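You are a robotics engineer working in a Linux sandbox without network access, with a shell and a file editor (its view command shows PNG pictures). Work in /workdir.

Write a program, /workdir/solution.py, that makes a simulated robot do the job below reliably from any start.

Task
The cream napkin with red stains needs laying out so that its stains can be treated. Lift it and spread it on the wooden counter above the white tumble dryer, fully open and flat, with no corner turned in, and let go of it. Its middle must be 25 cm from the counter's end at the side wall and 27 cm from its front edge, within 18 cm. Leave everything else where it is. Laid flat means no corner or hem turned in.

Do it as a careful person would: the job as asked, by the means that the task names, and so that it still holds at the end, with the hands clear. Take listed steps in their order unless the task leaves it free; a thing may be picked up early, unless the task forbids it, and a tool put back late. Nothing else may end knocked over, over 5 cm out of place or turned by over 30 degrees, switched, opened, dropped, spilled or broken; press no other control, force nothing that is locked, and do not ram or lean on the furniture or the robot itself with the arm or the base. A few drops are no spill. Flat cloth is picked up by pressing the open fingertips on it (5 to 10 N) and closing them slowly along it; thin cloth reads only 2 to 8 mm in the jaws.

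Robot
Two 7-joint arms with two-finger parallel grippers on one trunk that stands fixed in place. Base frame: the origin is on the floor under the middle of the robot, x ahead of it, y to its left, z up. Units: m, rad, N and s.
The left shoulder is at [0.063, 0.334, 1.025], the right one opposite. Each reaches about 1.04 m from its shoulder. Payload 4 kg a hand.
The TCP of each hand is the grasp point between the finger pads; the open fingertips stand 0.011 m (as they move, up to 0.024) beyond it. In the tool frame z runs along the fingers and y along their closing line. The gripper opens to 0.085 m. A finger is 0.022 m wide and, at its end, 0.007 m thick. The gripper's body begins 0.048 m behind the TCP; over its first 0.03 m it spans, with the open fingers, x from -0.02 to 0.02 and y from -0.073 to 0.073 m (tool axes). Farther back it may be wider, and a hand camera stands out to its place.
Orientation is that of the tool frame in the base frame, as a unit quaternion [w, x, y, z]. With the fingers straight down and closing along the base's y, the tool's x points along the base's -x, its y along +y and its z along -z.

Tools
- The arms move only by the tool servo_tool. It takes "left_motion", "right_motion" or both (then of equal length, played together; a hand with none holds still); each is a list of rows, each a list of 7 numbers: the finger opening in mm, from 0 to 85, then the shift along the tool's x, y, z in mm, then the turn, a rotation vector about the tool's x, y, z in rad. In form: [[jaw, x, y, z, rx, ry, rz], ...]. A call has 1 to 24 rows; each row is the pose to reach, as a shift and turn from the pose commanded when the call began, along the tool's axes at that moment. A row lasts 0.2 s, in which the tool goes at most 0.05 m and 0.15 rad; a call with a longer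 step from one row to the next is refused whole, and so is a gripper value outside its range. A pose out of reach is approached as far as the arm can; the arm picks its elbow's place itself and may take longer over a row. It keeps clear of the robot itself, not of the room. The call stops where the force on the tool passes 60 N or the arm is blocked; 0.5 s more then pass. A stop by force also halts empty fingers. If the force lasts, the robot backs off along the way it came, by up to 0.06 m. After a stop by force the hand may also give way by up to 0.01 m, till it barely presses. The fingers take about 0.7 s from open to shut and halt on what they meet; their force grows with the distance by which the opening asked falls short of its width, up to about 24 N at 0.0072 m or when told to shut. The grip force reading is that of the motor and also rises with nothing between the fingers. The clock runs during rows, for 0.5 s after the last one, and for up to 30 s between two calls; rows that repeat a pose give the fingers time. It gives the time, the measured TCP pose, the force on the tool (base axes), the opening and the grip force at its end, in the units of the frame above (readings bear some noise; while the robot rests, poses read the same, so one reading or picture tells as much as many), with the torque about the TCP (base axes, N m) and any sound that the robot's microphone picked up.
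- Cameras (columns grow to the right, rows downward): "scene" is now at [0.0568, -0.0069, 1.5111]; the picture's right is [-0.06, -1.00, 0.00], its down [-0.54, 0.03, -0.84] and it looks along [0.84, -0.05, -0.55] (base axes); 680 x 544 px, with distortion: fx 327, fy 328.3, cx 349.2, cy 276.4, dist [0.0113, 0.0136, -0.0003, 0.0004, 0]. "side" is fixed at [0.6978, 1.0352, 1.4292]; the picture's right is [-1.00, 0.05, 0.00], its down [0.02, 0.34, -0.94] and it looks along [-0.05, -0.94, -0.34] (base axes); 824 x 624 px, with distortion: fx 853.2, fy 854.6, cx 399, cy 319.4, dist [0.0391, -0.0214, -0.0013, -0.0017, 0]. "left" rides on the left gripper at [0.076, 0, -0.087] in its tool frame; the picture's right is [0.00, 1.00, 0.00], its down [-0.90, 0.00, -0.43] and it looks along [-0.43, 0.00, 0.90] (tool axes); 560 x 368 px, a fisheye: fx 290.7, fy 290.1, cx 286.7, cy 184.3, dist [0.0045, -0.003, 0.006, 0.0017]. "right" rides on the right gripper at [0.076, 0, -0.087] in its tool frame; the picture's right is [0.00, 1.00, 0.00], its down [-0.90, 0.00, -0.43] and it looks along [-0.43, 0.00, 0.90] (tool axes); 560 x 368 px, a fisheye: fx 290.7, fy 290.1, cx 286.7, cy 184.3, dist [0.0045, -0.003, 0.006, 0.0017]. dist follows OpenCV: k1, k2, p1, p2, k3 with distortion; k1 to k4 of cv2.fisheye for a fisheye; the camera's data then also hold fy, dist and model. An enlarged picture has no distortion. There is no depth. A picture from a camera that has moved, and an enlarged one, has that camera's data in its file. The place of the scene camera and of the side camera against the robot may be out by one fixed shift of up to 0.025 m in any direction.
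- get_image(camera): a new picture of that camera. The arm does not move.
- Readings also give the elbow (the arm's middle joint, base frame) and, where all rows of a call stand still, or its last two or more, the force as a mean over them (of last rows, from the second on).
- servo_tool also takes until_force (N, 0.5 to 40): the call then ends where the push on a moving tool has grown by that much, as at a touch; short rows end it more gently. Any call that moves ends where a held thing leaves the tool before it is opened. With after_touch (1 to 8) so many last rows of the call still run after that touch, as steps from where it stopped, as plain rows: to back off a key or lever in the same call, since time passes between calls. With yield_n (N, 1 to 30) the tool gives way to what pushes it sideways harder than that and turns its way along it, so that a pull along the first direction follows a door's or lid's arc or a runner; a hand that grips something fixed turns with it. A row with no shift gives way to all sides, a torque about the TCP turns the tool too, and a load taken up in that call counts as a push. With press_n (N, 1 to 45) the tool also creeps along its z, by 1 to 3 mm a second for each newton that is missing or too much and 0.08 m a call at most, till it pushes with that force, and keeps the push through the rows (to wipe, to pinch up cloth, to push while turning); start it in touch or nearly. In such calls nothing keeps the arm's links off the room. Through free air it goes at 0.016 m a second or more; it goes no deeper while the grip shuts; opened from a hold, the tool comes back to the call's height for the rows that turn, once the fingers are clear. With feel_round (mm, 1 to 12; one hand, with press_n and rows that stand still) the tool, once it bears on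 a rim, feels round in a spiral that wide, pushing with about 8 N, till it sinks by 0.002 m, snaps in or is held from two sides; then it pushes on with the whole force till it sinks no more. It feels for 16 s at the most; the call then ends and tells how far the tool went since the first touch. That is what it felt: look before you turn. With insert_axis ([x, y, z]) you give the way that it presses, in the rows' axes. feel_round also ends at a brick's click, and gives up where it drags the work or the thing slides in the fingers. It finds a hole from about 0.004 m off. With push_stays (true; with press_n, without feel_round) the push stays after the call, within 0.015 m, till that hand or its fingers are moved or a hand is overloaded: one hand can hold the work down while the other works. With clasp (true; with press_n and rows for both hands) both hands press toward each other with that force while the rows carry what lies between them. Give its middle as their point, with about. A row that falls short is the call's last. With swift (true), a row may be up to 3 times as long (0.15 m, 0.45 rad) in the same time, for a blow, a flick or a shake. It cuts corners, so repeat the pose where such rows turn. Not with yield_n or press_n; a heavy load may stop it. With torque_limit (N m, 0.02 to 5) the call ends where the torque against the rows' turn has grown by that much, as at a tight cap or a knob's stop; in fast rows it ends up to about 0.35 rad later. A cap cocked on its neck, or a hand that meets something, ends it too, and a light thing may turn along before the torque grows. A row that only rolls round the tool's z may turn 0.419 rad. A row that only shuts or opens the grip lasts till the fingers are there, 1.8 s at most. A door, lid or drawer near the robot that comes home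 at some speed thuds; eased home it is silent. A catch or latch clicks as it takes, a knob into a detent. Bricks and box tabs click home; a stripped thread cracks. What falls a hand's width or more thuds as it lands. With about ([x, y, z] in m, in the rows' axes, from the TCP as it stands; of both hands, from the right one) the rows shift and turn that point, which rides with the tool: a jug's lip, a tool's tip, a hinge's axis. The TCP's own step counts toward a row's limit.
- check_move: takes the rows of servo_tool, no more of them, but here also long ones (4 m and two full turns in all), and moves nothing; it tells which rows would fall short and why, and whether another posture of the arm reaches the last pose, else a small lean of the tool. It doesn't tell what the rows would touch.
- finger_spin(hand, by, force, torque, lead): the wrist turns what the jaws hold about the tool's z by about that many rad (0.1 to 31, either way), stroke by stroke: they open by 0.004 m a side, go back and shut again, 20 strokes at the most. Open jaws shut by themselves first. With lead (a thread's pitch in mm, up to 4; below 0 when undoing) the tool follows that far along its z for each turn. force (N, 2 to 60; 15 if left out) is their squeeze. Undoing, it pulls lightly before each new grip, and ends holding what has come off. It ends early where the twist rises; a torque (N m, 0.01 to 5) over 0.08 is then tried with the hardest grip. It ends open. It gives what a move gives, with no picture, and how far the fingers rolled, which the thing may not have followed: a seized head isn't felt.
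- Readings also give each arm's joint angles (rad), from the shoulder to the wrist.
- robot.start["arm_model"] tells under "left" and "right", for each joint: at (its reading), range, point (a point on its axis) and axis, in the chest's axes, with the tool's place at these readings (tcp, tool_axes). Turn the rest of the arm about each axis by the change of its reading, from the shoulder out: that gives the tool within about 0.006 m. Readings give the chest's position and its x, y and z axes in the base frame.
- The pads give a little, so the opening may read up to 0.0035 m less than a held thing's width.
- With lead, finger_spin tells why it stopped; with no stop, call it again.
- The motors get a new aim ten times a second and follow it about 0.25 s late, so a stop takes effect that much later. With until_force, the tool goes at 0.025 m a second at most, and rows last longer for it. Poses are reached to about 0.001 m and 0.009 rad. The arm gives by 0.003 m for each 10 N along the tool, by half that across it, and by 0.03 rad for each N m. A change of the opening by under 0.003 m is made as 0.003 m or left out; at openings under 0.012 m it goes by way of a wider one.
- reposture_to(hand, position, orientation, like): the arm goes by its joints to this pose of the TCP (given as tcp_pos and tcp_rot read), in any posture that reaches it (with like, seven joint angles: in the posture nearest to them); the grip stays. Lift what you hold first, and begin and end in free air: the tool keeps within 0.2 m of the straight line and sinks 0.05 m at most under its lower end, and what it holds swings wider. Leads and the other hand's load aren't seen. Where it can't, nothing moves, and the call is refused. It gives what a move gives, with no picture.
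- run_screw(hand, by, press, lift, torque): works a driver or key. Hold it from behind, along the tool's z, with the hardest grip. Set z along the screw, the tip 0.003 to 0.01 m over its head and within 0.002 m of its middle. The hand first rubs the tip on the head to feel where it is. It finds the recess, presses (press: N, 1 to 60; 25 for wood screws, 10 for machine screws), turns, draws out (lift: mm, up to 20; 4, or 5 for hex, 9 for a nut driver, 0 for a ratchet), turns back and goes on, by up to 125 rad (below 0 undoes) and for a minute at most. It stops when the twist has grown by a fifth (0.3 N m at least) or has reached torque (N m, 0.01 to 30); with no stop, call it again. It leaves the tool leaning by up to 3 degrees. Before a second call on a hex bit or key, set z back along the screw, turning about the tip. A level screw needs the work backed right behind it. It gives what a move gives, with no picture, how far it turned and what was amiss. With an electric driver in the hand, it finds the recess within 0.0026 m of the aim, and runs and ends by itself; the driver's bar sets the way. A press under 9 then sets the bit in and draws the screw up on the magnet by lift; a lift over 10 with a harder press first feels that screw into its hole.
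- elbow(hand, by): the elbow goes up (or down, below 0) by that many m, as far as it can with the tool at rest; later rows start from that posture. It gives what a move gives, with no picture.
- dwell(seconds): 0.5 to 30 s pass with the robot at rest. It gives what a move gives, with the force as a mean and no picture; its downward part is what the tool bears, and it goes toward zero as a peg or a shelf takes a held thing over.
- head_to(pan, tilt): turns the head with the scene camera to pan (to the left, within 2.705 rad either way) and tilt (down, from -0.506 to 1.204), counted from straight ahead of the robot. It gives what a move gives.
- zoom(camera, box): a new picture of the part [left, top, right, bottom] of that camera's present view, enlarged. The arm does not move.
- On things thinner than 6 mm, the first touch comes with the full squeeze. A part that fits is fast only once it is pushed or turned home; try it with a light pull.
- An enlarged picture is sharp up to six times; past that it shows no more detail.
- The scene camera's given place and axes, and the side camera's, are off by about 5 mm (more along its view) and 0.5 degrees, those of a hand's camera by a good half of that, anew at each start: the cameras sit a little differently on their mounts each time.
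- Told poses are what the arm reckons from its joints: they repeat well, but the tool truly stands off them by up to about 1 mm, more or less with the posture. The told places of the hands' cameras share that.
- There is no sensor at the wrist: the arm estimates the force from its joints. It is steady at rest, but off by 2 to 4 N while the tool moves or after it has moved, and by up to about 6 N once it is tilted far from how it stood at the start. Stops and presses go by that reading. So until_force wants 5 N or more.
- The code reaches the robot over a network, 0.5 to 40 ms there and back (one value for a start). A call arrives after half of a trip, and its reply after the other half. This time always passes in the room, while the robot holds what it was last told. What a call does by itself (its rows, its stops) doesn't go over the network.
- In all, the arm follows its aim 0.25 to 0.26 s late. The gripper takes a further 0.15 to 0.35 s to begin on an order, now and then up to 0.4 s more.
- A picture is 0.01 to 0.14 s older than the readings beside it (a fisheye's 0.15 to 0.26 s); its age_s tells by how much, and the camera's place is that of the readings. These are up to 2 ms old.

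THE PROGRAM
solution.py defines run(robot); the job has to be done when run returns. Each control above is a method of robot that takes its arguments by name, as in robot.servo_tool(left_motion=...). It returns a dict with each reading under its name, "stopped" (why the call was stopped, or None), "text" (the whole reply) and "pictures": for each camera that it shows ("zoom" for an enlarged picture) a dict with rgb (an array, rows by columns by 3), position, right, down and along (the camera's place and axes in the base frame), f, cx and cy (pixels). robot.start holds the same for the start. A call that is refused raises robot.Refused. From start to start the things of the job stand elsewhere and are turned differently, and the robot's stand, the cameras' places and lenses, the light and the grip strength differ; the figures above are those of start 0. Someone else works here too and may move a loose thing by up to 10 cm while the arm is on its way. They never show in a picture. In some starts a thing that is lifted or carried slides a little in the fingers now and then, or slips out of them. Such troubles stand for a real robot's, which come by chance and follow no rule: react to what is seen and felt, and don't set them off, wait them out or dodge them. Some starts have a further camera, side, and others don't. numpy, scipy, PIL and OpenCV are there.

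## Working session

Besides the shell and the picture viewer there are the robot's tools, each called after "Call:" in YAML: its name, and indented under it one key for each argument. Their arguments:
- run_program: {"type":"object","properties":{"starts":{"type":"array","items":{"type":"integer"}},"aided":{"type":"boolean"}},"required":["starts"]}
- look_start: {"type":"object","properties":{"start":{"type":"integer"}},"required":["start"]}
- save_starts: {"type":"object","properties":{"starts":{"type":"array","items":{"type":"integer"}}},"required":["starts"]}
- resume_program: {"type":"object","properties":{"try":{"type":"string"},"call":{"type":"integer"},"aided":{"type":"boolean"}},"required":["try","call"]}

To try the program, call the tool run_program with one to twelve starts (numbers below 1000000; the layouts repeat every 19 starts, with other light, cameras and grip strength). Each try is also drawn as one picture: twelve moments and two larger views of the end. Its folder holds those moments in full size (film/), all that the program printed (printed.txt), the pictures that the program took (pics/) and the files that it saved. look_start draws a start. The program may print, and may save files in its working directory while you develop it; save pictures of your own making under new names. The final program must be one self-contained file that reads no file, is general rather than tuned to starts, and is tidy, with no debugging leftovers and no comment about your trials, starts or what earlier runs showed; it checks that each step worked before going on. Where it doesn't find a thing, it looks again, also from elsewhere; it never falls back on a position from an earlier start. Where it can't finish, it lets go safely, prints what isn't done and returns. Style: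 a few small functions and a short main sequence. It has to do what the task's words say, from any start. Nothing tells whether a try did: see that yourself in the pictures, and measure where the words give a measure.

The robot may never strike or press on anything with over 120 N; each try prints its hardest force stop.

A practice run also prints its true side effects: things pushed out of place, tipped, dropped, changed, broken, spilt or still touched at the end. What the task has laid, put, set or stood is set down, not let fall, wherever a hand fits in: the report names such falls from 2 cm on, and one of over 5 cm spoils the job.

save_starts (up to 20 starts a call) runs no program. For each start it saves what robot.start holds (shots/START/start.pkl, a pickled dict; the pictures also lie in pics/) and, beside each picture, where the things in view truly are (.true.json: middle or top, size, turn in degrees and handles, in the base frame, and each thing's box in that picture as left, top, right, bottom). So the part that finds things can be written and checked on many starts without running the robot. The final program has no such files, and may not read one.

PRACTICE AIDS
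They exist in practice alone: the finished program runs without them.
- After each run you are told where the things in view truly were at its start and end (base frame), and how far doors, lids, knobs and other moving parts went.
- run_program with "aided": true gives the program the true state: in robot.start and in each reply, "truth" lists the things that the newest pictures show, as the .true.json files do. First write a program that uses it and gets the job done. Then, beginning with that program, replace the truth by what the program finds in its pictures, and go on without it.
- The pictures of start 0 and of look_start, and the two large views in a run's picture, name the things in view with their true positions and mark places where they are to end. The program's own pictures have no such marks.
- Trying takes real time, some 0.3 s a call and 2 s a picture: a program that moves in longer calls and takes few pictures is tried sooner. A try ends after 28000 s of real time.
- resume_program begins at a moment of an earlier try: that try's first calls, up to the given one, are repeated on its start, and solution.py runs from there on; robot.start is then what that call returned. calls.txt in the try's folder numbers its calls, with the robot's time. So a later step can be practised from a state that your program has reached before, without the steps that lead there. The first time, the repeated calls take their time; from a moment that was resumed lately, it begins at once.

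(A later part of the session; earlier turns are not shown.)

Call:
run_program:
  starts: [1,2,3,4,5,6,7,8,9,10,11,12]
  aided: true

```text
start 1: the program ran to its end; ended at 23 s after 8 calls; force stops 0; side effects: none; picture: runs/004_start1/film.png
truly, at the start (base frame, m): stained napkin middle [0.727, 0.254, 0.91], its own corners [[0.869, 0.425, 0.911], [0.568, 0.396, 0.911], [0.59, 0.093, 0.911], [0.892, 0.121, 0.911]], 100% lying open; folding space top [0.756, -0.317, 0.91], turned -92.0 degrees; tumble dryer program dial middle [0.506, -0.212, 0.776], turned to -0.0 degrees (shut 0.0, open 315.0)
truly, at the end (base frame, m): stained napkin middle [0.727, 0.254, 0.91], its own corners [[0.869, 0.425, 0.911], [0.568, 0.396, 0.911], [0.59, 0.093, 0.911], [0.892, 0.121, 0.911]], 100% lying open; folding space top [0.756, -0.317, 0.91], turned -92.0 degrees; tumble dryer water tank middle [0.595, -0.032, 0.768], slid to 0.0 (shut 0.0, open 0.2); iron heat dial middle [0.912, 0.613, 0.989], turned to 0.0 degrees (shut 0.0, open 270.0); iron middle [0.912, 0.628, 0.986], turned -92.0 degrees; tumble dryer program dial middle [0.506, -0.212, 0.776], turned to -0.0 degrees (shut 0.0, open 315.0); laundry liquid bottle middle [1.029, 0.008, 1.028], turned -92.0 degrees; iron cord middle [1.033, 0.401, 0.946]; dosing cup middle [1.054, 0.137, 0.94], turned 178.0 degrees
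truly, parts that move: tumble dryer program dial turns from 0 (shut) to 315 (open) degrees: -0 at the start, -0 to -0 on the way, -0 at the end; tumble dryer water tank slides from 0 (shut) to 200 (open) mm: 0 at the start, 0 to 0 on the way, 0 at the end; iron heat dial turns from 0 (shut) to 270 (open) degrees: 0 at the start, 0 to 0 on the way, 0 at the end
[8.9] repost stop=None pics=[]
     left [0.45 0.2  1.22] F [1.7 0.3 0.6] w 0.0851 g 0.0 el [-0.044  0.302  1.432] [-0.323 -0.25  -0.634  1.686  0.084  0.998 -0.367]
     right [ 0.373 -0.268  1.202] F [-0.3  0.5 -0.1] w 0.0851 g 0.0 el [ 0.117 -0.431  1.429] [-0.953  0.293 -1.578  1.302  0.302  1.829  2.595]
      {'centre': [0.727, 0.254, 0.91], 'top_z': 0.912, 'own_corners': [[0.869, 0.425, 0.911], [0.568, 0.396, 0.911], [0.59, 0.093, 0.911], [0.892, 0.121, 0.911]], 'lies_open': 1.0}
[18.1] repost stop=None pics=[]
     left [0.45 0.2  1.22] F [ 1.7  1.2 -0.2] w 0.0851 g 0.0 el [-0.045  0.302  1.431] [-0.321 -0.251 -0.634  1.686  0.084  0.998 -0.367]
     right [ 0.45 -0.2   1.22] F [0.7 0.8 0.2] w 0.0851 g 0.0 el [-0.045 -0.299  1.431] [-0.351 -0.255 -0.651  1.684  0.07   1.    -0.353]
      {'centre': [0.727, 0.254, 0.91], 'top_z': 0.912, 'own_corners': [[0.869, 0.425, 0.911], [0.568, 0.396, 0.911], [0.59, 0.093, 0.911], [0.892, 0.121, 0.911]], 'lies_open': 1.0}
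[21.0] above stop=None pics=[]
     left [0.603 0.367 0.981] F [ 1.  -0.1  0.5] w 0.0851 g 0.0 el [0.234 0.417 1.398] [-0.435  0.485 -0.316  1.525 -0.15   0.927  0.949]
     right [0.621 0.127 0.981] F [0.5 1.7 0.1] w 0.0851 g 0.2 el [ 0.377 -0.244  1.288] [ 0.29   0.906 -0.895  1.021  0.742  1.038 -0.176]
      {'centre': [0.727, 0.254, 0.91], 'top_z': 0.912, 'own_corners': [[0.869, 0.425, 0.911], [0.568, 0.396, 0.911], [0.59, 0.093, 0.911], [0.892, 0.121, 0.911]], 'lies_open': 1.0}
[22.9] shut stop=None pics=[]
     left [0.603 0.368 0.982] F [ 0.  -0.8  1.1] w 0.0 g 27.7 el [0.234 0.417 1.398] [-0.435  0.485 -0.316  1.525 -0.15   0.927  0.951]
     right [0.62  0.127 0.981] F [0.6 1.7 0.1] w 0.0 g 20.0 el [ 0.377 -0.244  1.288] [ 0.29   0.906 -0.894  1.023  0.742  1.038 -0.176]
      {'centre': [0.727, 0.254, 0.91], 'top_z': 0.912, 'own_corners': [[0.869, 0.425, 0.911], [0.568, 0.396, 0.911], [0.59, 0.093, 0.911], [0.892, 0.121, 0.911]], 'lies_open': 1.0}

start 2: the program ran to its end; ended at 24 s after 8 calls; force stops 0; side effects: none; picture: runs/004_start2/film.png
truly, at the start (base frame, m): stained napkin middle [0.749, 0.239, 0.91], its own corners [[0.885, 0.414, 0.911], [0.585, 0.376, 0.911], [0.617, 0.074, 0.911], [0.918, 0.112, 0.911]], 100% lying open; folding space top [0.797, -0.33, 0.91], turned -90.0 degrees; utility light switch middle [0.195, -0.565, 1.15], turned to 20.0 degrees (shut 0.0, open 20.0)
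truly, at the end (base frame, m): stained napkin middle [0.749, 0.239, 0.91], its own corners [[0.885, 0.414, 0.911], [0.585, 0.376, 0.911], [0.617, 0.074, 0.911], [0.918, 0.112, 0.911]], 100% lying open; folding space top [0.797, -0.33, 0.91], turned -90.0 degrees; tumble dryer water tank middle [0.626, -0.051, 0.768], slid to 0.0 (shut 0.0, open 0.2); iron heat dial middle [0.922, 0.604, 0.989], turned to 0.0 degrees (shut 0.0, open 270.0); iron middle [0.922, 0.619, 0.986], turned -90.0 degrees; tumble dryer program dial middle [0.543, -0.234, 0.776], turned to -0.0 degrees (shut 0.0, open 315.0); iron cord middle [1.049, 0.396, 0.946]; dosing cup middle [1.078, 0.001, 0.94], turned 180.0 degrees
truly, parts that move: utility light switch turns from 0 (shut) to 20 (open) degrees: 20 at the start, 20 to 20 on the way, 20 at the end; tumble dryer water tank slides from 0 (shut) to 200 (open) mm: 0 at the start, 0 to 0 on the way, 0 at the end; iron heat dial turns from 0 (shut) to 270 (open) degrees: 0 at the start, 0 to 0 on the way, 0 at the end; tumble dryer program dial turns from 0 (shut) to 315 (open) degrees: -0 at the start, -0 to -0 on the way, -0 at the end
[8.8] repost stop=None pics=[]
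     left [0.451 0.2   1.22 ] F [-0.1 -0.5  0.6] w 0.0851 g 0.0 el [-0.046  0.299  1.431] [-0.342 -0.255 -0.646  1.689  0.073  0.993 -0.36 ]
     right [ 0.312 -0.209  1.238] F [ 0.3 -0.3 -0.2] w 0.0851 g 0.0 el [ 0.083 -0.395  1.44 ] [ 1.782 -0.178  1.075  1.306  0.166  1.916  2.484]
      {'centre': [0.749, 0.239, 0.91], 'top_z': 0.912, 'own_corners': [[0.885, 0.414, 0.911], [0.585, 0.376, 0.911], [0.617, 0.074, 0.911], [0.918, 0.112, 0.911]], 'lies_open': 1.0}
[17.7] repost stop=None pics=[]
     left [0.451 0.2   1.22 ] F [-0.2 -0.3  0.4] w 0.0851 g 0.1 el [-0.046  0.299  1.431] [-0.342 -0.255 -0.646  1.689  0.073  0.993 -0.36 ]
     right [ 0.45 -0.2   1.22] F [-1.2  1.   0.7] w 0.0851 g 0.0 el [-0.045 -0.301  1.431] [-0.328 -0.253 -0.639  1.689  0.086  0.995 -0.367]
      {'centre': [0.749, 0.239, 0.91], 'top_z': 0.912, 'own_corners': [[0.885, 0.414, 0.911], [0.585, 0.376, 0.911], [0.617, 0.074, 0.911], [0.918, 0.112, 0.911]], 'lies_open': 1.0}
[21.0] above stop=None pics=[]
     left [0.62  0.349 0.982] F [ 0.3 -0.1  0.1] w 0.0851 g 0.0 el [0.245 0.415 1.393] [-0.403  0.511 -0.358  1.487 -0.086  0.918  0.824]
     right [0.646 0.109 0.983] F [ 0.  -0.7  0. ] w 0.0851 g 0.1 el [ 0.385 -0.253  1.28 ] [ 0.255  0.93  -0.892  0.958  0.696  1.059 -0.054]
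      {'centre': [0.749, 0.239, 0.91], 'top_z': 0.912, 'own_corners': [[0.885, 0.414, 0.911], [0.585, 0.376, 0.911], [0.617, 0.074, 0.911], [0.918, 0.112, 0.911]], 'lies_open': 1.0}
[23.8] shut stop=None pics=[]
     left [0.62  0.349 0.982] F [-0.4  1.2  0.5] w 0.0 g 32.7 el [0.246 0.416 1.393] [-0.403  0.511 -0.358  1.489 -0.086  0.916  0.824]
     right [0.646 0.11  0.982] F [-0.2 -1.5  0.7] w 0.0 g 23.6 el [ 0.386 -0.252  1.28 ] [ 0.258  0.932 -0.89   0.958  0.696  1.059 -0.054]
      {'centre': [0.749, 0.239, 0.91], 'top_z': 0.912, 'own_corners': [[0.885, 0.414, 0.911], [0.585, 0.376, 0.911], [0.617, 0.074, 0.911], [0.918, 0.112, 0.911]], 'lies_open': 1.0}

start 3: the program ran to its end; ended at 25 s after 8 calls; force stops 0; side effects: none; picture: runs/004_start3/film.png
truly, at the start (base frame, m): stained napkin middle [0.682, 0.324, 0.91], its own corners [[0.797, 0.514, 0.911], [0.503, 0.44, 0.911], [0.572, 0.144, 0.911], [0.865, 0.218, 0.911]], 100% lying open; folding space top [0.798, -0.235, 0.91], turned -83.0 degrees; tumble dryer water tank middle [0.595, 0.021, 0.768], slid to 0.0 (shut 0.0, open 0.2); tumble dryer program dial middle [0.534, -0.17, 0.776], turned to -0.0 degrees (shut 0.0, open 315.0)
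truly, at the end (base frame, m): stained napkin middle [0.682, 0.324, 0.91], its own corners [[0.797, 0.514, 0.911], [0.503, 0.44, 0.911], [0.572, 0.144, 0.911], [0.865, 0.218, 0.911]], 100% lying open; folding space top [0.798, -0.235, 0.91], turned -83.0 degrees; tumble dryer water tank middle [0.595, 0.021, 0.768], slid to 0.0 (shut 0.0, open 0.2); laundry liquid bottle middle [0.948, 0.154, 1.028], turned -83.0 degrees; dosing cup middle [0.953, 0.286, 0.94], turned -173.0 degrees; laundry liquid cap middle [0.948, 0.154, 1.139], turned -83.0 degrees; iron heat dial middle [0.81, 0.707, 0.989], turned to 0.0 degrees (shut 0.0, open 270.0); iron middle [0.808, 0.722, 0.986], turned -83.0 degrees; tumble dryer program dial middle [0.534, -0.17, 0.776], turned to -0.0 degrees (shut 0.0, open 315.0); iron cord middle [0.962, 0.516, 0.946]
truly, parts that move: tumble dryer water tank slides from 0 (shut) to 200 (open) mm: 0 at the start, 0 to 0 on the way, 0 at the end; tumble dryer program dial turns from 0 (shut) to 315 (open) degrees: -0 at the start, -0 to -0 on the way, -0 at the end; iron heat dial turns from 0 (shut) to 270 (open) degrees: 0 at the start, 0 to 0 on the way, 0 at the end
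[9.3] repost stop=None pics=[]
     left [0.451 0.2   1.22 ] F [-4.  -0.8 -0.7] w 0.0852 g 0.1 el [-0.046  0.296  1.431] [-0.372 -0.257 -0.668  1.682  0.066  1.    -0.351]
     right [ 0.344 -0.152  1.181] F [1.8 0.4 0.3] w 0.0852 g 0.1 el [ 0.084 -0.322  1.445] [ 0.548  0.059 -0.009  1.363  0.     1.719  2.583]
      {'centre': [0.682, 0.324, 0.91], 'top_z': 0.912, 'own_corners': [[0.797, 0.514, 0.911], [0.503, 0.44, 0.911], [0.572, 0.144, 0.911], [0.865, 0.218, 0.911]], 'lies_open': 1.0}
[18.4] repost stop=None pics=[]
     left [0.45 0.2  1.22] F [-2.5  0.6  0.4] w 0.0852 g 0.0 el [-0.046  0.296  1.431] [-0.372 -0.258 -0.667  1.682  0.068  1.    -0.351]
     right [ 0.45 -0.2   1.22] F [ 0.7 -0.1 -0.1] w 0.0852 g 0.0 el [-0.043 -0.303  1.432] [-0.316 -0.248 -0.635  1.684  0.096  1.002 -0.382]
      {'centre': [0.682, 0.324, 0.91], 'top_z': 0.912, 'own_corners': [[0.797, 0.514, 0.911], [0.503, 0.44, 0.911], [0.572, 0.144, 0.911], [0.865, 0.218, 0.911]], 'lies_open': 1.0}
[21.9] above stop=None pics=[]
     left [0.542 0.415 0.981] F [-1.2  0.2 -0.3] w 0.0852 g 0.1 el [0.183 0.398 1.421] [-0.466  0.344 -0.152  1.733 -0.295  0.857  1.049]
     right [0.596 0.182 0.983] F [ 1.1  0.2 -1.2] w 0.0852 g 0.0 el [ 0.382 -0.21   1.268] [ 0.38   0.969 -0.948  0.906  0.756  1.101 -0.052]
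      {'centre': [0.682, 0.324, 0.91], 'top_z': 0.912, 'own_corners': [[0.797, 0.514, 0.911], [0.503, 0.44, 0.911], [0.572, 0.144, 0.911], [0.865, 0.218, 0.911]], 'lies_open': 1.0}
[24.6] shut stop=None pics=[]
     left [0.542 0.415 0.981] F [-1.2  0.2 -0.3] w 0.0 g 20.6 el [0.183 0.398 1.421] [-0.466  0.344 -0.152  1.733 -0.295  0.857  1.049]
     right [0.596 0.183 0.982] F [1.7 0.5 0.7] w 0.0 g 20.1 el [ 0.382 -0.209  1.268] [ 0.382  0.969 -0.946  0.908  0.757  1.098 -0.052]
      {'centre': [0.682, 0.324, 0.91], 'top_z': 0.912, 'own_corners': [[0.797, 0.514, 0.911], [0.503, 0.44, 0.911], [0.572, 0.144, 0.911], [0.865, 0.218, 0.911]], 'lies_open': 1.0}

start 4: the program ran to its end; ended at 25 s after 8 calls; force stops 0; side effects: none; picture: runs/004_start4/film.png
truly, at the start (base frame, m): stained napkin middle [0.709, 0.317, 0.91], its own corners [[0.834, 0.501, 0.911], [0.537, 0.444, 0.911], [0.589, 0.144, 0.911], [0.886, 0.202, 0.911]], 100% lying open; folding space top [0.794, -0.248, 0.91], turned -87.0 degrees; utility light switch middle [0.209, -0.52, 1.15], turned to 20.0 degrees (shut 0.0, open 20.0); tumble dryer program dial middle [0.535, -0.168, 0.776], turned to -0.0 degrees (shut 0.0, open 315.0); tumble dryer power button middle [0.552, -0.322, 0.76], slid to -0.0 (shut 0.0, open 0.002)
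truly, at the end (base frame, m): stained napkin middle [0.709, 0.317, 0.91], its own corners [[0.834, 0.501, 0.911], [0.537, 0.444, 0.911], [0.589, 0.144, 0.911], [0.886, 0.202, 0.911]], 100% lying open; folding space top [0.794, -0.248, 0.91], turned -87.0 degrees; tumble dryer water tank middle [0.606, 0.02, 0.768], slid to 0.0 (shut 0.0, open 0.2); iron heat dial middle [0.858, 0.693, 0.989], turned to 0.0 degrees (shut 0.0, open 270.0); iron middle [0.857, 0.708, 0.986], turned -87.0 degrees; tumble dryer program dial middle [0.535, -0.168, 0.776], turned to -0.0 degrees (shut 0.0, open 315.0); iron cord middle [0.999, 0.494, 0.946]; dosing cup middle [1.049, 0.18, 0.94], turned -177.0 degrees; laundry liquid bottle middle [1.037, 0.049, 1.028], turned -87.0 degrees
truly, parts that move: utility light switch turns from 0 (shut) to 20 (open) degrees: 20 at the start, 20 to 20 on the way, 20 at the end; tumble dryer program dial turns from 0 (shut) to 315 (open) degrees: -0 at the start, -0 to -0 on the way, -0 at the end; tumble dryer power button slides from 0 (shut) to 2 (open) mm: -0 at the start, -0 to -0 on the way, -0 at the end; tumble dryer water tank slides from 0 (shut) to 200 (open) mm: 0 at the start, 0 to 0 on the way, 0 at the end; iron heat dial turns from 0 (shut) to 270 (open) degrees: 0 at the start, 0 to 0 on the way, 0 at the end
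[9.0] repost stop=None pics=[]
     left [0.45 0.2  1.22] F [ 3.1 -2.5  0.3] w 0.0851 g 0.0 el [-0.047  0.299  1.431] [-0.34  -0.258 -0.642  1.691  0.075  0.991 -0.356]
     right [ 0.41  -0.208  1.155] F [ 0.1 -0.5 -0.7] w 0.0851 g 0.1 el [ 0.149 -0.382  1.433] [-0.443  0.26  -1.047  1.339  0.225  1.665  2.576]
      {'centre': [0.709, 0.317, 0.91], 'top_z': 0.912, 'own_corners': [[0.834, 0.501, 0.911], [0.537, 0.444, 0.911], [0.589, 0.144, 0.911], [0.886, 0.202, 0.911]], 'lies_open': 1.0}
[18.2] repost stop=None pics=[]
     left [0.45 0.2  1.22] F [ 2.4 -1.5  0.5] w 0.0851 g 0.1 el [-0.047  0.299  1.431] [-0.339 -0.258 -0.642  1.691  0.075  0.991 -0.356]
     right [ 0.45 -0.2   1.22] F [-0.4 -2.1 -1.4] w 0.0851 g 0.0 el [-0.045 -0.299  1.431] [-0.349 -0.255 -0.653  1.686  0.075  0.998 -0.358]
      {'centre': [0.709, 0.317, 0.91], 'top_z': 0.912, 'own_corners': [[0.834, 0.501, 0.911], [0.537, 0.444, 0.911], [0.589, 0.144, 0.911], [0.886, 0.202, 0.911]], 'lies_open': 1.0}
[21.8] above stop=None pics=[]
     left [0.573 0.418 0.98 ] F [ 0.9 -1.  -0.5] w 0.0851 g 0.2 el [0.211 0.411 1.409] [-0.461  0.422 -0.176  1.613 -0.258  0.913  1.051]
     right [0.616 0.18  0.984] F [-0.8 -1.1 -0.7] w 0.0851 g 0.1 el [ 0.385 -0.203  1.26 ] [ 0.396  0.99  -0.932  0.841  0.77   1.124 -0.075]
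      {'centre': [0.709, 0.317, 0.91], 'top_z': 0.912, 'own_corners': [[0.834, 0.501, 0.911], [0.537, 0.444, 0.911], [0.589, 0.144, 0.911], [0.886, 0.202, 0.911]], 'lies_open': 1.0}
[24.6] shut stop=None pics=[]
     left [0.573 0.418 0.98 ] F [ 1.  -1.  -0.5] w 0.0 g 29.1 el [0.211 0.411 1.409] [-0.461  0.422 -0.176  1.613 -0.258  0.913  1.051]
     right [0.616 0.181 0.983] F [-0.9 -0.4 -0.7] w 0.0 g 29.1 el [ 0.385 -0.202  1.259] [ 0.4    0.991 -0.93   0.838  0.77   1.124 -0.077]
      {'centre': [0.709, 0.317, 0.91], 'top_z': 0.912, 'own_corners': [[0.834, 0.501, 0.911], [0.537, 0.444, 0.911], [0.589, 0.144, 0.911], [0.886, 0.202, 0.911]], 'lies_open': 1.0}

start 5: the program ran to its end; ended at 25 s after 8 calls; force stops 0; side effects: none; picture: runs/004_start5/film.png
truly, at the start (base frame, m): stained napkin middle [0.758, 0.213, 0.91], its own corners [[0.911, 0.374, 0.911], [0.609, 0.366, 0.911], [0.61, 0.062, 0.911], [0.913, 0.07, 0.911]], 100% lying open; folding space top [0.747, -0.358, 0.91], turned -96.0 degrees; utility light switch middle [0.125, -0.53, 1.15], turned to 20.0 degrees (shut 0.0, open 20.0); tumble dryer water tank middle [0.606, -0.063, 0.768], slid to 0.0 (shut 0.0, open 0.2); tumble dryer program dial middle [0.505, -0.236, 0.776], turned to -0.0 degrees (shut 0.0, open 315.0)
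truly, at the end (base frame, m): stained napkin middle [0.758, 0.213, 0.91], its own corners [[0.911, 0.374, 0.911], [0.609, 0.366, 0.911], [0.61, 0.062, 0.911], [0.913, 0.07, 0.911]], 100% lying open; folding space top [0.747, -0.358, 0.91], turned -96.0 degrees; tumble dryer water tank middle [0.606, -0.063, 0.768], slid to 0.0 (shut 0.0, open 0.2); iron heat dial middle [0.967, 0.559, 0.989], turned to 0.0 degrees (shut 0.0, open 270.0); iron middle [0.968, 0.573, 0.986], turned -96.0 degrees; tumble dryer program dial middle [0.505, -0.236, 0.776], turned to -0.0 degrees (shut 0.0, open 315.0); laundry liquid bottle middle [1.053, 0.052, 1.028], turned -96.0 degrees; iron cord middle [1.073, 0.339, 0.946]; laundry liquid cap middle [1.053, 0.052, 1.139], turned -96.0 degrees
truly, parts that move: utility light switch turns from 0 (shut) to 20 (open) degrees: 20 at the start, 20 to 20 on the way, 20 at the end; tumble dryer water tank slides from 0 (shut) to 200 (open) mm: 0 at the start, 0 to 0 on the way, 0 at the end; tumble dryer program dial turns from 0 (shut) to 315 (open) degrees: -0 at the start, -0 to -0 on the way, -0 at the end; iron heat dial turns from 0 (shut) to 270 (open) degrees: 0 at the start, 0 to 0 on the way, 0 at the end
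[9.2] repost stop=None pics=[]
     left [0.45 0.2  1.22] F [1.1 1.8 2.5] w 0.0853 g 0.0 el [-0.046  0.299  1.431] [-0.34  -0.257 -0.644  1.688  0.075  0.997 -0.36 ]
     right [ 0.372 -0.271  1.2  ] F [-0.8 -1.2  0.1] w 0.0853 g 0.1 el [ 0.123 -0.444  1.425] [-0.969  0.328 -1.644  1.314  0.34   1.838  2.552]
      {'centre': [0.758, 0.213, 0.91], 'top_z': 0.912, 'own_corners': [[0.911, 0.374, 0.911], [0.609, 0.366, 0.911], [0.61, 0.062, 0.911], [0.913, 0.07, 0.911]], 'lies_open': 1.0}
[18.2] repost stop=None pics=[]
     left [0.45 0.2  1.22] F [0.2 2.3 2.2] w 0.0853 g 0.0 el [-0.046  0.3    1.431] [-0.34  -0.255 -0.646  1.688  0.077  0.997 -0.361]
     right [ 0.45 -0.2   1.22] F [ 1.1 -1.9 -0.6] w 0.0853 g 0.1 el [-0.046 -0.298  1.431] [-0.356 -0.257 -0.656  1.684  0.072  1.    -0.36 ]
      {'centre': [0.758, 0.213, 0.91], 'top_z': 0.912, 'own_corners': [[0.911, 0.374, 0.911], [0.609, 0.366, 0.911], [0.61, 0.062, 0.911], [0.913, 0.07, 0.911]], 'lies_open': 1.0}
[21.6] above stop=None pics=[]
     left [0.641 0.334 0.982] F [1.7 0.  1.9] w 0.0853 g 0.1 el [0.268 0.42  1.379] [-0.382  0.574 -0.382  1.389 -0.066  0.974  0.883]
     right [0.642 0.094 0.984] F [ 0.7 -0.8 -0.9] w 0.0853 g 0.1 el [ 0.375 -0.261  1.295] [ 0.241  0.887 -0.867  1.038  0.719  1.025 -0.183]
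      {'centre': [0.758, 0.213, 0.91], 'top_z': 0.912, 'own_corners': [[0.911, 0.374, 0.911], [0.609, 0.366, 0.911], [0.61, 0.062, 0.911], [0.913, 0.07, 0.911]], 'lies_open': 1.0}
[24.6] shut stop=None pics=[]
     left [0.641 0.335 0.981] F [1.3 0.  2.1] w 0.0 g 26.1 el [0.269 0.42  1.379] [-0.384  0.576 -0.382  1.389 -0.066  0.974  0.885]
     right [0.642 0.095 0.982] F [ 0.5 -0.7 -0.8] w 0.0 g 25.3 el [ 0.376 -0.259  1.294] [ 0.243  0.888 -0.866  1.037  0.719  1.023 -0.185]
      {'centre': [0.758, 0.213, 0.91], 'top_z': 0.912, 'own_corners': [[0.911, 0.374, 0.911], [0.609, 0.366, 0.911], [0.61, 0.062, 0.911], [0.913, 0.07, 0.911]], 'lies_open': 1.0}

start 6: the program ran to its end; ended at 24 s after 8 calls; force stops 0; side effects: none; picture: runs/004_start6/film.png
truly, at the start (base frame, m): stained napkin middle [0.727, 0.305, 0.91], its own corners [[0.865, 0.479, 0.911], [0.565, 0.443, 0.911], [0.594, 0.141, 0.911], [0.895, 0.176, 0.911]], 100% lying open; folding space top [0.77, -0.265, 0.91], turned -91.0 degrees; utility light switch middle [0.167, -0.494, 1.15], turned to 20.0 degrees (shut 0.0, open 20.0); tumble dryer program dial middle [0.517, -0.166, 0.776], turned to -0.0 degrees (shut 0.0, open 315.0)
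truly, at the end (base frame, m): stained napkin middle [0.727, 0.305, 0.91], its own corners [[0.865, 0.479, 0.911], [0.565, 0.443, 0.911], [0.594, 0.141, 0.911], [0.895, 0.176, 0.911]], 100% lying open; folding space top [0.77, -0.265, 0.91], turned -91.0 degrees; tumble dryer water tank middle [0.602, 0.016, 0.768], slid to 0.0 (shut 0.0, open 0.2); laundry liquid bottle middle [0.965, 0.102, 1.028], turned -91.0 degrees; dosing cup middle [0.987, 0.232, 0.94], turned 179.0 degrees; laundry liquid cap middle [0.965, 0.102, 1.139], turned -91.0 degrees; iron heat dial middle [0.903, 0.668, 0.989], turned to 0.0 degrees (shut 0.0, open 270.0); iron middle [0.903, 0.683, 0.986], turned -91.0 degrees; tumble dryer program dial middle [0.517, -0.166, 0.776], turned to -0.0 degrees (shut 0.0, open 315.0); iron cord middle [1.029, 0.459, 0.946]
truly, parts that move: utility light switch turns from 0 (shut) to 20 (open) degrees: 20 at the start, 20 to 20 on the way, 20 at the end; tumble dryer program dial turns from 0 (shut) to 315 (open) degrees: -0 at the start, -0 to -0 on the way, -0 at the end; tumble dryer water tank slides from 0 (shut) to 200 (open) mm: 0 at the start, 0 to 0 on the way, 0 at the end; iron heat dial turns from 0 (shut) to 270 (open) degrees: 0 at the start, 0 to 0 on the way, 0 at the end
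[8.9] repost stop=None pics=[]
     left [0.45 0.2  1.22] F [-1.1  0.4  0.2] w 0.085 g 0.1 el [-0.045  0.301  1.431] [-0.332 -0.251 -0.639  1.686  0.077  0.998 -0.36 ]
     right [ 0.398 -0.23   1.172] F [ 0.3 -0.4 -0.9] w 0.085 g 0.0 el [ 0.134 -0.393  1.434] [-0.613  0.246 -1.192  1.33   0.232  1.716  2.608]
      {'centre': [0.727, 0.305, 0.91], 'top_z': 0.912, 'own_corners': [[0.865, 0.479, 0.911], [0.565, 0.443, 0.911], [0.594, 0.141, 0.911], [0.895, 0.176, 0.911]], 'lies_open': 1.0}
[18.2] repost stop=None pics=[]
     left [0.45 0.2  1.22] F [-0.6  1.  -0.5] w 0.085 g 0.1 el [-0.045  0.301  1.431] [-0.332 -0.251 -0.637  1.686  0.077  0.998 -0.36 ]
     right [ 0.45 -0.2   1.22] F [ 0.7 -0.4 -1.1] w 0.085 g 0.0 el [-0.047 -0.297  1.431] [-0.36  -0.258 -0.654  1.688  0.063  0.997 -0.342]
      {'centre': [0.727, 0.305, 0.91], 'top_z': 0.912, 'own_corners': [[0.865, 0.479, 0.911], [0.565, 0.443, 0.911], [0.594, 0.141, 0.911], [0.895, 0.176, 0.911]], 'lies_open': 1.0}
[21.7] above stop=None pics=[]
     left [0.6   0.415 0.983] F [ 0.4  0.  -0.9] w 0.085 g 0.0 el [0.233 0.421 1.397] [-0.454  0.485 -0.206  1.503 -0.229  0.963  1.073]
     right [0.626 0.174 0.983] F [-0.4 -0.4 -1.3] w 0.085 g 0.2 el [ 0.385 -0.2    1.258] [ 0.403  0.995 -0.93   0.822  0.805  1.14  -0.154]
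      {'centre': [0.727, 0.305, 0.91], 'top_z': 0.912, 'own_corners': [[0.865, 0.479, 0.911], [0.565, 0.443, 0.911], [0.594, 0.141, 0.911], [0.895, 0.176, 0.911]], 'lies_open': 1.0}
[24.4] shut stop=None pics=[]
     left [0.6   0.416 0.982] F [-0.2  0.5  0. ] w 0.0 g 22.1 el [0.234 0.421 1.397] [-0.456  0.487 -0.206  1.504 -0.229  0.962  1.077]
     right [0.625 0.176 0.983] F [ 0.6 -0.6 -0.7] w 0.0 g 21.6 el [ 0.385 -0.199  1.258] [ 0.407  0.997 -0.929  0.822  0.805  1.138 -0.154]
      {'centre': [0.727, 0.305, 0.91], 'top_z': 0.912, 'own_corners': [[0.865, 0.479, 0.911], [0.565, 0.443, 0.911], [0.594, 0.141, 0.911], [0.895, 0.176, 0.911]], 'lies_open': 1.0}

start 7: the program ran to its end; ended at 24 s after 8 calls; force stops 0; side effects: none; picture: runs/004_start7/film.png
truly, at the start (base frame, m): stained napkin middle [0.72, 0.28, 0.91], its own corners [[0.852, 0.458, 0.911], [0.553, 0.412, 0.911], [0.593, 0.111, 0.911], [0.892, 0.157, 0.911]], 100% lying open; folding space top [0.783, -0.288, 0.91], turned -89.0 degrees; utility light switch middle [0.187, -0.538, 1.15], turned to 20.0 degrees (shut 0.0, open 20.0); tumble dryer program dial middle [0.526, -0.198, 0.776], turned to -0.0 degrees (shut 0.0, open 315.0)
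truly, at the end (base frame, m): stained napkin middle [0.72, 0.28, 0.91], its own corners [[0.852, 0.458, 0.911], [0.553, 0.412, 0.911], [0.593, 0.111, 0.911], [0.892, 0.157, 0.911]], 100% lying open; folding space top [0.783, -0.288, 0.91], turned -89.0 degrees; tumble dryer water tank middle [0.605, -0.013, 0.768], slid to 0.0 (shut 0.0, open 0.2); iron heat dial middle [0.884, 0.649, 0.989], turned to 0.0 degrees (shut 0.0, open 270.0); iron middle [0.884, 0.664, 0.986], turned -89.0 degrees; tumble dryer program dial middle [0.526, -0.198, 0.776], turned to -0.0 degrees (shut 0.0, open 315.0); iron cord middle [1.017, 0.444, 0.946]; dosing cup middle [1.054, 0.146, 0.94], turned -179.0 degrees; laundry liquid bottle middle [1.037, 0.016, 1.028], turned -89.0 degrees
truly, parts that move: utility light switch turns from 0 (shut) to 20 (open) degrees: 20 at the start, 20 to 20 on the way, 20 at the end; tumble dryer program dial turns from 0 (shut) to 315 (open) degrees: -0 at the start, -0 to -0 on the way, -0 at the end; tumble dryer water tank slides from 0 (shut) to 200 (open) mm: 0 at the start, 0 to 0 on the way, 0 at the end; iron heat dial turns from 0 (shut) to 270 (open) degrees: 0 at the start, 0 to 0 on the way, 0 at the end
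[8.8] repost stop=None pics=[]
     left [0.45 0.2  1.22] F [ 0.3  0.1 -0.9] w 0.0853 g 0.0 el [-0.046  0.3    1.431] [-0.339 -0.255 -0.644  1.689  0.079  0.995 -0.36 ]
     right [ 0.378 -0.26   1.19 ] F [0.  0.6 1. ] w 0.0853 g 0.0 el [ 0.12  -0.426  1.43 ] [ 2.035 -0.286  1.424  1.389  0.291  1.787  2.594]
      {'centre': [0.72, 0.28, 0.91], 'top_z': 0.912, 'own_corners': [[0.852, 0.458, 0.911], [0.553, 0.412, 0.911], [0.593, 0.111, 0.911], [0.892, 0.157, 0.911]], 'lies_open': 1.0}
[18.0] repost stop=None pics=[]
     left [0.45 0.2  1.22] F [ 0.7 -0.3 -1.6] w 0.0853 g 0.2 el [-0.046  0.3    1.431] [-0.339 -0.255 -0.644  1.689  0.079  0.995 -0.36 ]
     right [ 0.45 -0.2   1.22] F [-2.3  2.7  1.9] w 0.0853 g 0.0 el [-0.045 -0.302  1.431] [-0.326 -0.251 -0.637  1.684  0.084  1.    -0.367]
      {'centre': [0.72, 0.28, 0.91], 'top_z': 0.912, 'own_corners': [[0.852, 0.458, 0.911], [0.553, 0.412, 0.911], [0.593, 0.111, 0.911], [0.892, 0.157, 0.911]], 'lies_open': 1.0}
[21.6] above stop=None pics=[]
     left [0.589 0.384 0.982] F [ 0.6  0.2 -1.5] w 0.0853 g 0.0 el [0.221 0.412 1.405] [-0.436  0.449 -0.258  1.578 -0.195  0.908  0.962]
     right [0.621 0.146 0.982] F [-0.1  1.1 -0.7] w 0.0853 g 0.1 el [ 0.381 -0.229  1.277] [ 0.328  0.939 -0.901  0.948  0.735  1.07  -0.105]
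      {'centre': [0.72, 0.28, 0.91], 'top_z': 0.912, 'own_corners': [[0.852, 0.458, 0.911], [0.553, 0.412, 0.911], [0.593, 0.111, 0.911], [0.892, 0.157, 0.911]], 'lies_open': 1.0}
[24.3] shut stop=None pics=[]
     left [0.589 0.384 0.982] F [ 0.6  0.2 -1.7] w 0.0 g 23.6 el [0.221 0.412 1.405] [-0.436  0.449 -0.258  1.578 -0.195  0.908  0.962]
     right [0.621 0.148 0.981] F [-0.4  1.  -0.6] w 0.0 g 23.9 el [ 0.381 -0.228  1.277] [ 0.332  0.941 -0.899  0.946  0.737  1.07  -0.105]
      {'centre': [0.72, 0.28, 0.91], 'top_z': 0.912, 'own_corners': [[0.852, 0.458, 0.911], [0.553, 0.412, 0.911], [0.593, 0.111, 0.911], [0.892, 0.157, 0.911]], 'lies_open': 1.0}

start 8: the program ran to its end; ended at 25 s after 8 calls; force stops 0; side effects: none; picture: runs/004_start8/film.png
truly, at the start (base frame, m): stained napkin middle [0.709, 0.308, 0.91], its own corners [[0.829, 0.495, 0.911], [0.533, 0.43, 0.911], [0.592, 0.132, 0.911], [0.888, 0.197, 0.911]], 100% lying open; folding space top [0.806, -0.255, 0.91], turned -85.0 degrees; utility light switch middle [0.228, -0.541, 1.15], turned to 20.0 degrees (shut 0.0, open 20.0); tumble dryer program dial middle [0.545, -0.181, 0.776], turned to -0.0 degrees (shut 0.0, open 315.0)
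truly, at the end (base frame, m): stained napkin middle [0.709, 0.308, 0.91], its own corners [[0.829, 0.495, 0.911], [0.533, 0.43, 0.911], [0.592, 0.132, 0.911], [0.888, 0.197, 0.911]], 100% lying open; folding space top [0.806, -0.255, 0.91], turned -85.0 degrees; tumble dryer water tank middle [0.612, 0.009, 0.768], slid to 0.0 (shut 0.0, open 0.2); iron heat dial middle [0.849, 0.687, 0.989], turned to 0.0 degrees (shut 0.0, open 270.0); iron middle [0.847, 0.702, 0.986], turned -85.0 degrees; tumble dryer program dial middle [0.545, -0.181, 0.776], turned to -0.0 degrees (shut 0.0, open 315.0); iron cord middle [0.994, 0.491, 0.946]; dosing cup middle [1.053, 0.157, 0.94], turned -175.0 degrees; laundry liquid bottle middle [1.044, 0.026, 1.028], turned -85.0 degrees
truly, parts that move: utility light switch turns from 0 (shut) to 20 (open) degrees: 20 at the start, 20 to 20 on the way, 20 at the end; tumble dryer program dial turns from 0 (shut) to 315 (open) degrees: -0 at the start, -0 to -0 on the way, -0 at the end; tumble dryer water tank slides from 0 (shut) to 200 (open) mm: 0 at the start, 0 to 0 on the way, 0 at the end; iron heat dial turns from 0 (shut) to 270 (open) degrees: 0 at the start, 0 to 0 on the way, 0 at the end
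[9.0] repost stop=None pics=[]
     left [0.45 0.2  1.22] F [ 1.   0.7 -0.9] w 0.0851 g 0.1 el [-0.045  0.299  1.431] [-0.344 -0.255 -0.649  1.686  0.079  0.997 -0.36 ]
     right [ 0.415 -0.197  1.164] F [ 0.4  0.4 -1. ] w 0.0851 g 0.0 el [ 0.147 -0.357  1.436] [-0.223  0.229 -0.771  1.288  0.159  1.688  2.625]
      {'centre': [0.709, 0.308, 0.91], 'top_z': 0.912, 'own_corners': [[0.829, 0.495, 0.911], [0.533, 0.43, 0.911], [0.592, 0.132, 0.911], [0.888, 0.197, 0.911]], 'lies_open': 1.0}
[18.3] repost stop=None pics=[]
     left [0.45 0.2  1.22] F [ 2.1  1.4 -1. ] w 0.0851 g 0.1 el [-0.045  0.299  1.431] [-0.342 -0.255 -0.649  1.686  0.079  0.997 -0.36 ]
     right [ 0.45 -0.2   1.22] F [-0.2 -3.3  0.1] w 0.0851 g 0.1 el [-0.045 -0.3    1.431] [-0.339 -0.253 -0.642  1.684  0.073  1.    -0.354]
      {'centre': [0.709, 0.308, 0.91], 'top_z': 0.912, 'own_corners': [[0.829, 0.495, 0.911], [0.533, 0.43, 0.911], [0.592, 0.132, 0.911], [0.888, 0.197, 0.911]], 'lies_open': 1.0}
[21.8] above stop=None pics=[]
     left [0.57  0.405 0.981] F [-1.6 -0.6  0.5] w 0.0851 g 0.0 el [0.205 0.406 1.413] [-0.45   0.401 -0.197  1.648 -0.248  0.874  0.988]
     right [0.62  0.168 0.983] F [-1.5 -0.3  0.2] w 0.0851 g 0.0 el [ 0.386 -0.212  1.263] [ 0.372  0.981 -0.925  0.859  0.747  1.117 -0.035]
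      {'centre': [0.709, 0.308, 0.91], 'top_z': 0.912, 'own_corners': [[0.829, 0.495, 0.911], [0.533, 0.43, 0.911], [0.592, 0.132, 0.911], [0.888, 0.197, 0.911]], 'lies_open': 1.0}
[24.7] shut stop=None pics=[]
     left [0.57  0.405 0.981] F [-0.4  0.2  0.1] w 0.0 g 34.6 el [0.206 0.406 1.412] [-0.447  0.405 -0.195  1.641 -0.243  0.887  0.983]
     right [0.62  0.17  0.982] F [-1.6 -0.8  1.4] w 0.0 g 34.9 el [ 0.386 -0.21   1.263] [ 0.375  0.983 -0.923  0.855  0.745  1.119 -0.035]
      {'centre': [0.709, 0.308, 0.91], 'top_z': 0.912, 'own_corners': [[0.829, 0.495, 0.911], [0.533, 0.43, 0.911], [0.592, 0.132, 0.911], [0.888, 0.197, 0.911]], 'lies_open': 1.0}

start 9: the program ran to its end; ended at 25 s after 8 calls; force stops 0; side effects: none; picture: runs/004_start9/film.png
truly, at the start (base frame, m): stained napkin middle [0.716, 0.315, 0.91], its own corners [[0.847, 0.495, 0.911], [0.548, 0.446, 0.911], [0.59, 0.146, 0.911], [0.889, 0.194, 0.911]], 100% lying open; folding space top [0.783, -0.252, 0.91], turned -88.0 degrees; tumble dryer program dial middle [0.526, -0.165, 0.776], turned to -0.0 degrees (shut 0.0, open 315.0); tumble dryer water tank middle [0.603, 0.021, 0.768], slid to 0.0 (shut 0.0, open 0.2); tumble dryer power button middle [0.538, -0.319, 0.76], slid to -0.0 (shut 0.0, open 0.002)
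truly, at the end (base frame, m): stained napkin middle [0.716, 0.315, 0.91], its own corners [[0.847, 0.495, 0.911], [0.548, 0.446, 0.911], [0.59, 0.146, 0.911], [0.889, 0.194, 0.911]], 100% lying open; folding space top [0.783, -0.252, 0.91], turned -88.0 degrees; tumble dryer water tank middle [0.603, 0.021, 0.768], slid to 0.0 (shut 0.0, open 0.2); iron heat dial middle [0.877, 0.686, 0.989], turned to 0.0 degrees (shut 0.0, open 270.0); iron middle [0.876, 0.7, 0.986], turned -88.0 degrees; tumble dryer program dial middle [0.526, -0.165, 0.776], turned to -0.0 degrees (shut 0.0, open 315.0); iron cord middle [1.011, 0.482, 0.946]; dosing cup middle [1.053, 0.114, 0.94], turned -178.0 degrees
truly, parts that move: tumble dryer program dial turns from 0 (shut) to 315 (open) degrees: -0 at the start, -0 to -0 on the way, -0 at the end; tumble dryer water tank slides from 0 (shut) to 200 (open) mm: 0 at the start, 0 to 0 on the way, 0 at the end; tumble dryer power button slides from 0 (shut) to 2 (open) mm: -0 at the start, -0 to -0 on the way, -0 at the end; iron heat dial turns from 0 (shut) to 270 (open) degrees: 0 at the start, 0 to 0 on the way, 0 at the end
[9.3] repost stop=None pics=[]
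     left [0.45 0.2  1.22] F [-0.2  0.7  0.6] w 0.085 g 0.1 el [-0.046  0.298  1.431] [-0.353 -0.257 -0.654  1.686  0.075  0.998 -0.358]
     right [ 0.4   -0.226  1.173] F [-1.7 -0.3 -0.1] w 0.085 g 0.0 el [ 0.139 -0.395  1.433] [-0.597  0.26  -1.201  1.318  0.244  1.723  2.588]
      {'centre': [0.716, 0.315, 0.91], 'top_z': 0.912, 'own_corners': [[0.847, 0.495, 0.911], [0.548, 0.446, 0.911], [0.59, 0.146, 0.911], [0.889, 0.194, 0.911]], 'lies_open': 1.0}
[18.5] repost stop=None pics=[]
     left [0.45 0.2  1.22] F [-1.1  0.2  0. ] w 0.085 g 0.1 el [-0.046  0.298  1.431] [-0.353 -0.257 -0.654  1.686  0.075  0.998 -0.358]
     right [ 0.45 -0.2   1.22] F [-1.4 -0.7 -3. ] w 0.085 g 0.1 el [-0.046 -0.299  1.431] [-0.344 -0.255 -0.646  1.688  0.072  0.997 -0.353]
      {'centre': [0.716, 0.315, 0.91], 'top_z': 0.912, 'own_corners': [[0.847, 0.495, 0.911], [0.548, 0.446, 0.911], [0.59, 0.146, 0.911], [0.889, 0.194, 0.911]], 'lies_open': 1.0}
[22.1] above stop=None pics=[]
     left [0.584 0.418 0.981] F [-0.1  1.6  1.6] w 0.085 g 0.0 el [0.221 0.417 1.404] [-0.468  0.452 -0.195  1.566 -0.246  0.934  1.063]
     right [0.619 0.18  0.982] F [-1.   1.3 -1.5] w 0.085 g 0.0 el [ 0.384 -0.198  1.259] [ 0.41   0.993 -0.922  0.824  0.778  1.134 -0.113]
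      {'centre': [0.716, 0.315, 0.91], 'top_z': 0.912, 'own_corners': [[0.847, 0.495, 0.911], [0.548, 0.446, 0.911], [0.59, 0.146, 0.911], [0.889, 0.194, 0.911]], 'lies_open': 1.0}
[24.8] shut stop=None pics=[]
     left [0.584 0.418 0.981] F [-0.2  1.6  1.6] w 0.0 g 12.7 el [0.221 0.417 1.404] [-0.468  0.452 -0.195  1.566 -0.246  0.934  1.063]
     right [0.618 0.181 0.98 ] F [-0.5  0.1 -1. ] w 0.0 g 18.7 el [ 0.384 -0.197  1.258] [ 0.412  0.997 -0.918  0.824  0.778  1.133 -0.115]
      {'centre': [0.716, 0.315, 0.91], 'top_z': 0.912, 'own_corners': [[0.847, 0.495, 0.911], [0.548, 0.446, 0.911], [0.59, 0.146, 0.911], [0.889, 0.194, 0.911]], 'lies_open': 1.0}

start 10: the program ran to its end; ended at 24 s after 8 calls; force stops 0; side effects: none; picture: runs/004_start10/film.png
truly, at the start (base frame, m): stained napkin middle [0.752, 0.231, 0.91], its own corners [[0.896, 0.399, 0.911], [0.595, 0.376, 0.911], [0.612, 0.072, 0.911], [0.914, 0.096, 0.911]], 100% lying open; folding space top [0.772, -0.34, 0.91], turned -93.0 degrees; tumble dryer program dial middle [0.523, -0.232, 0.776], turned to -0.0 degrees (shut 0.0, open 315.0)
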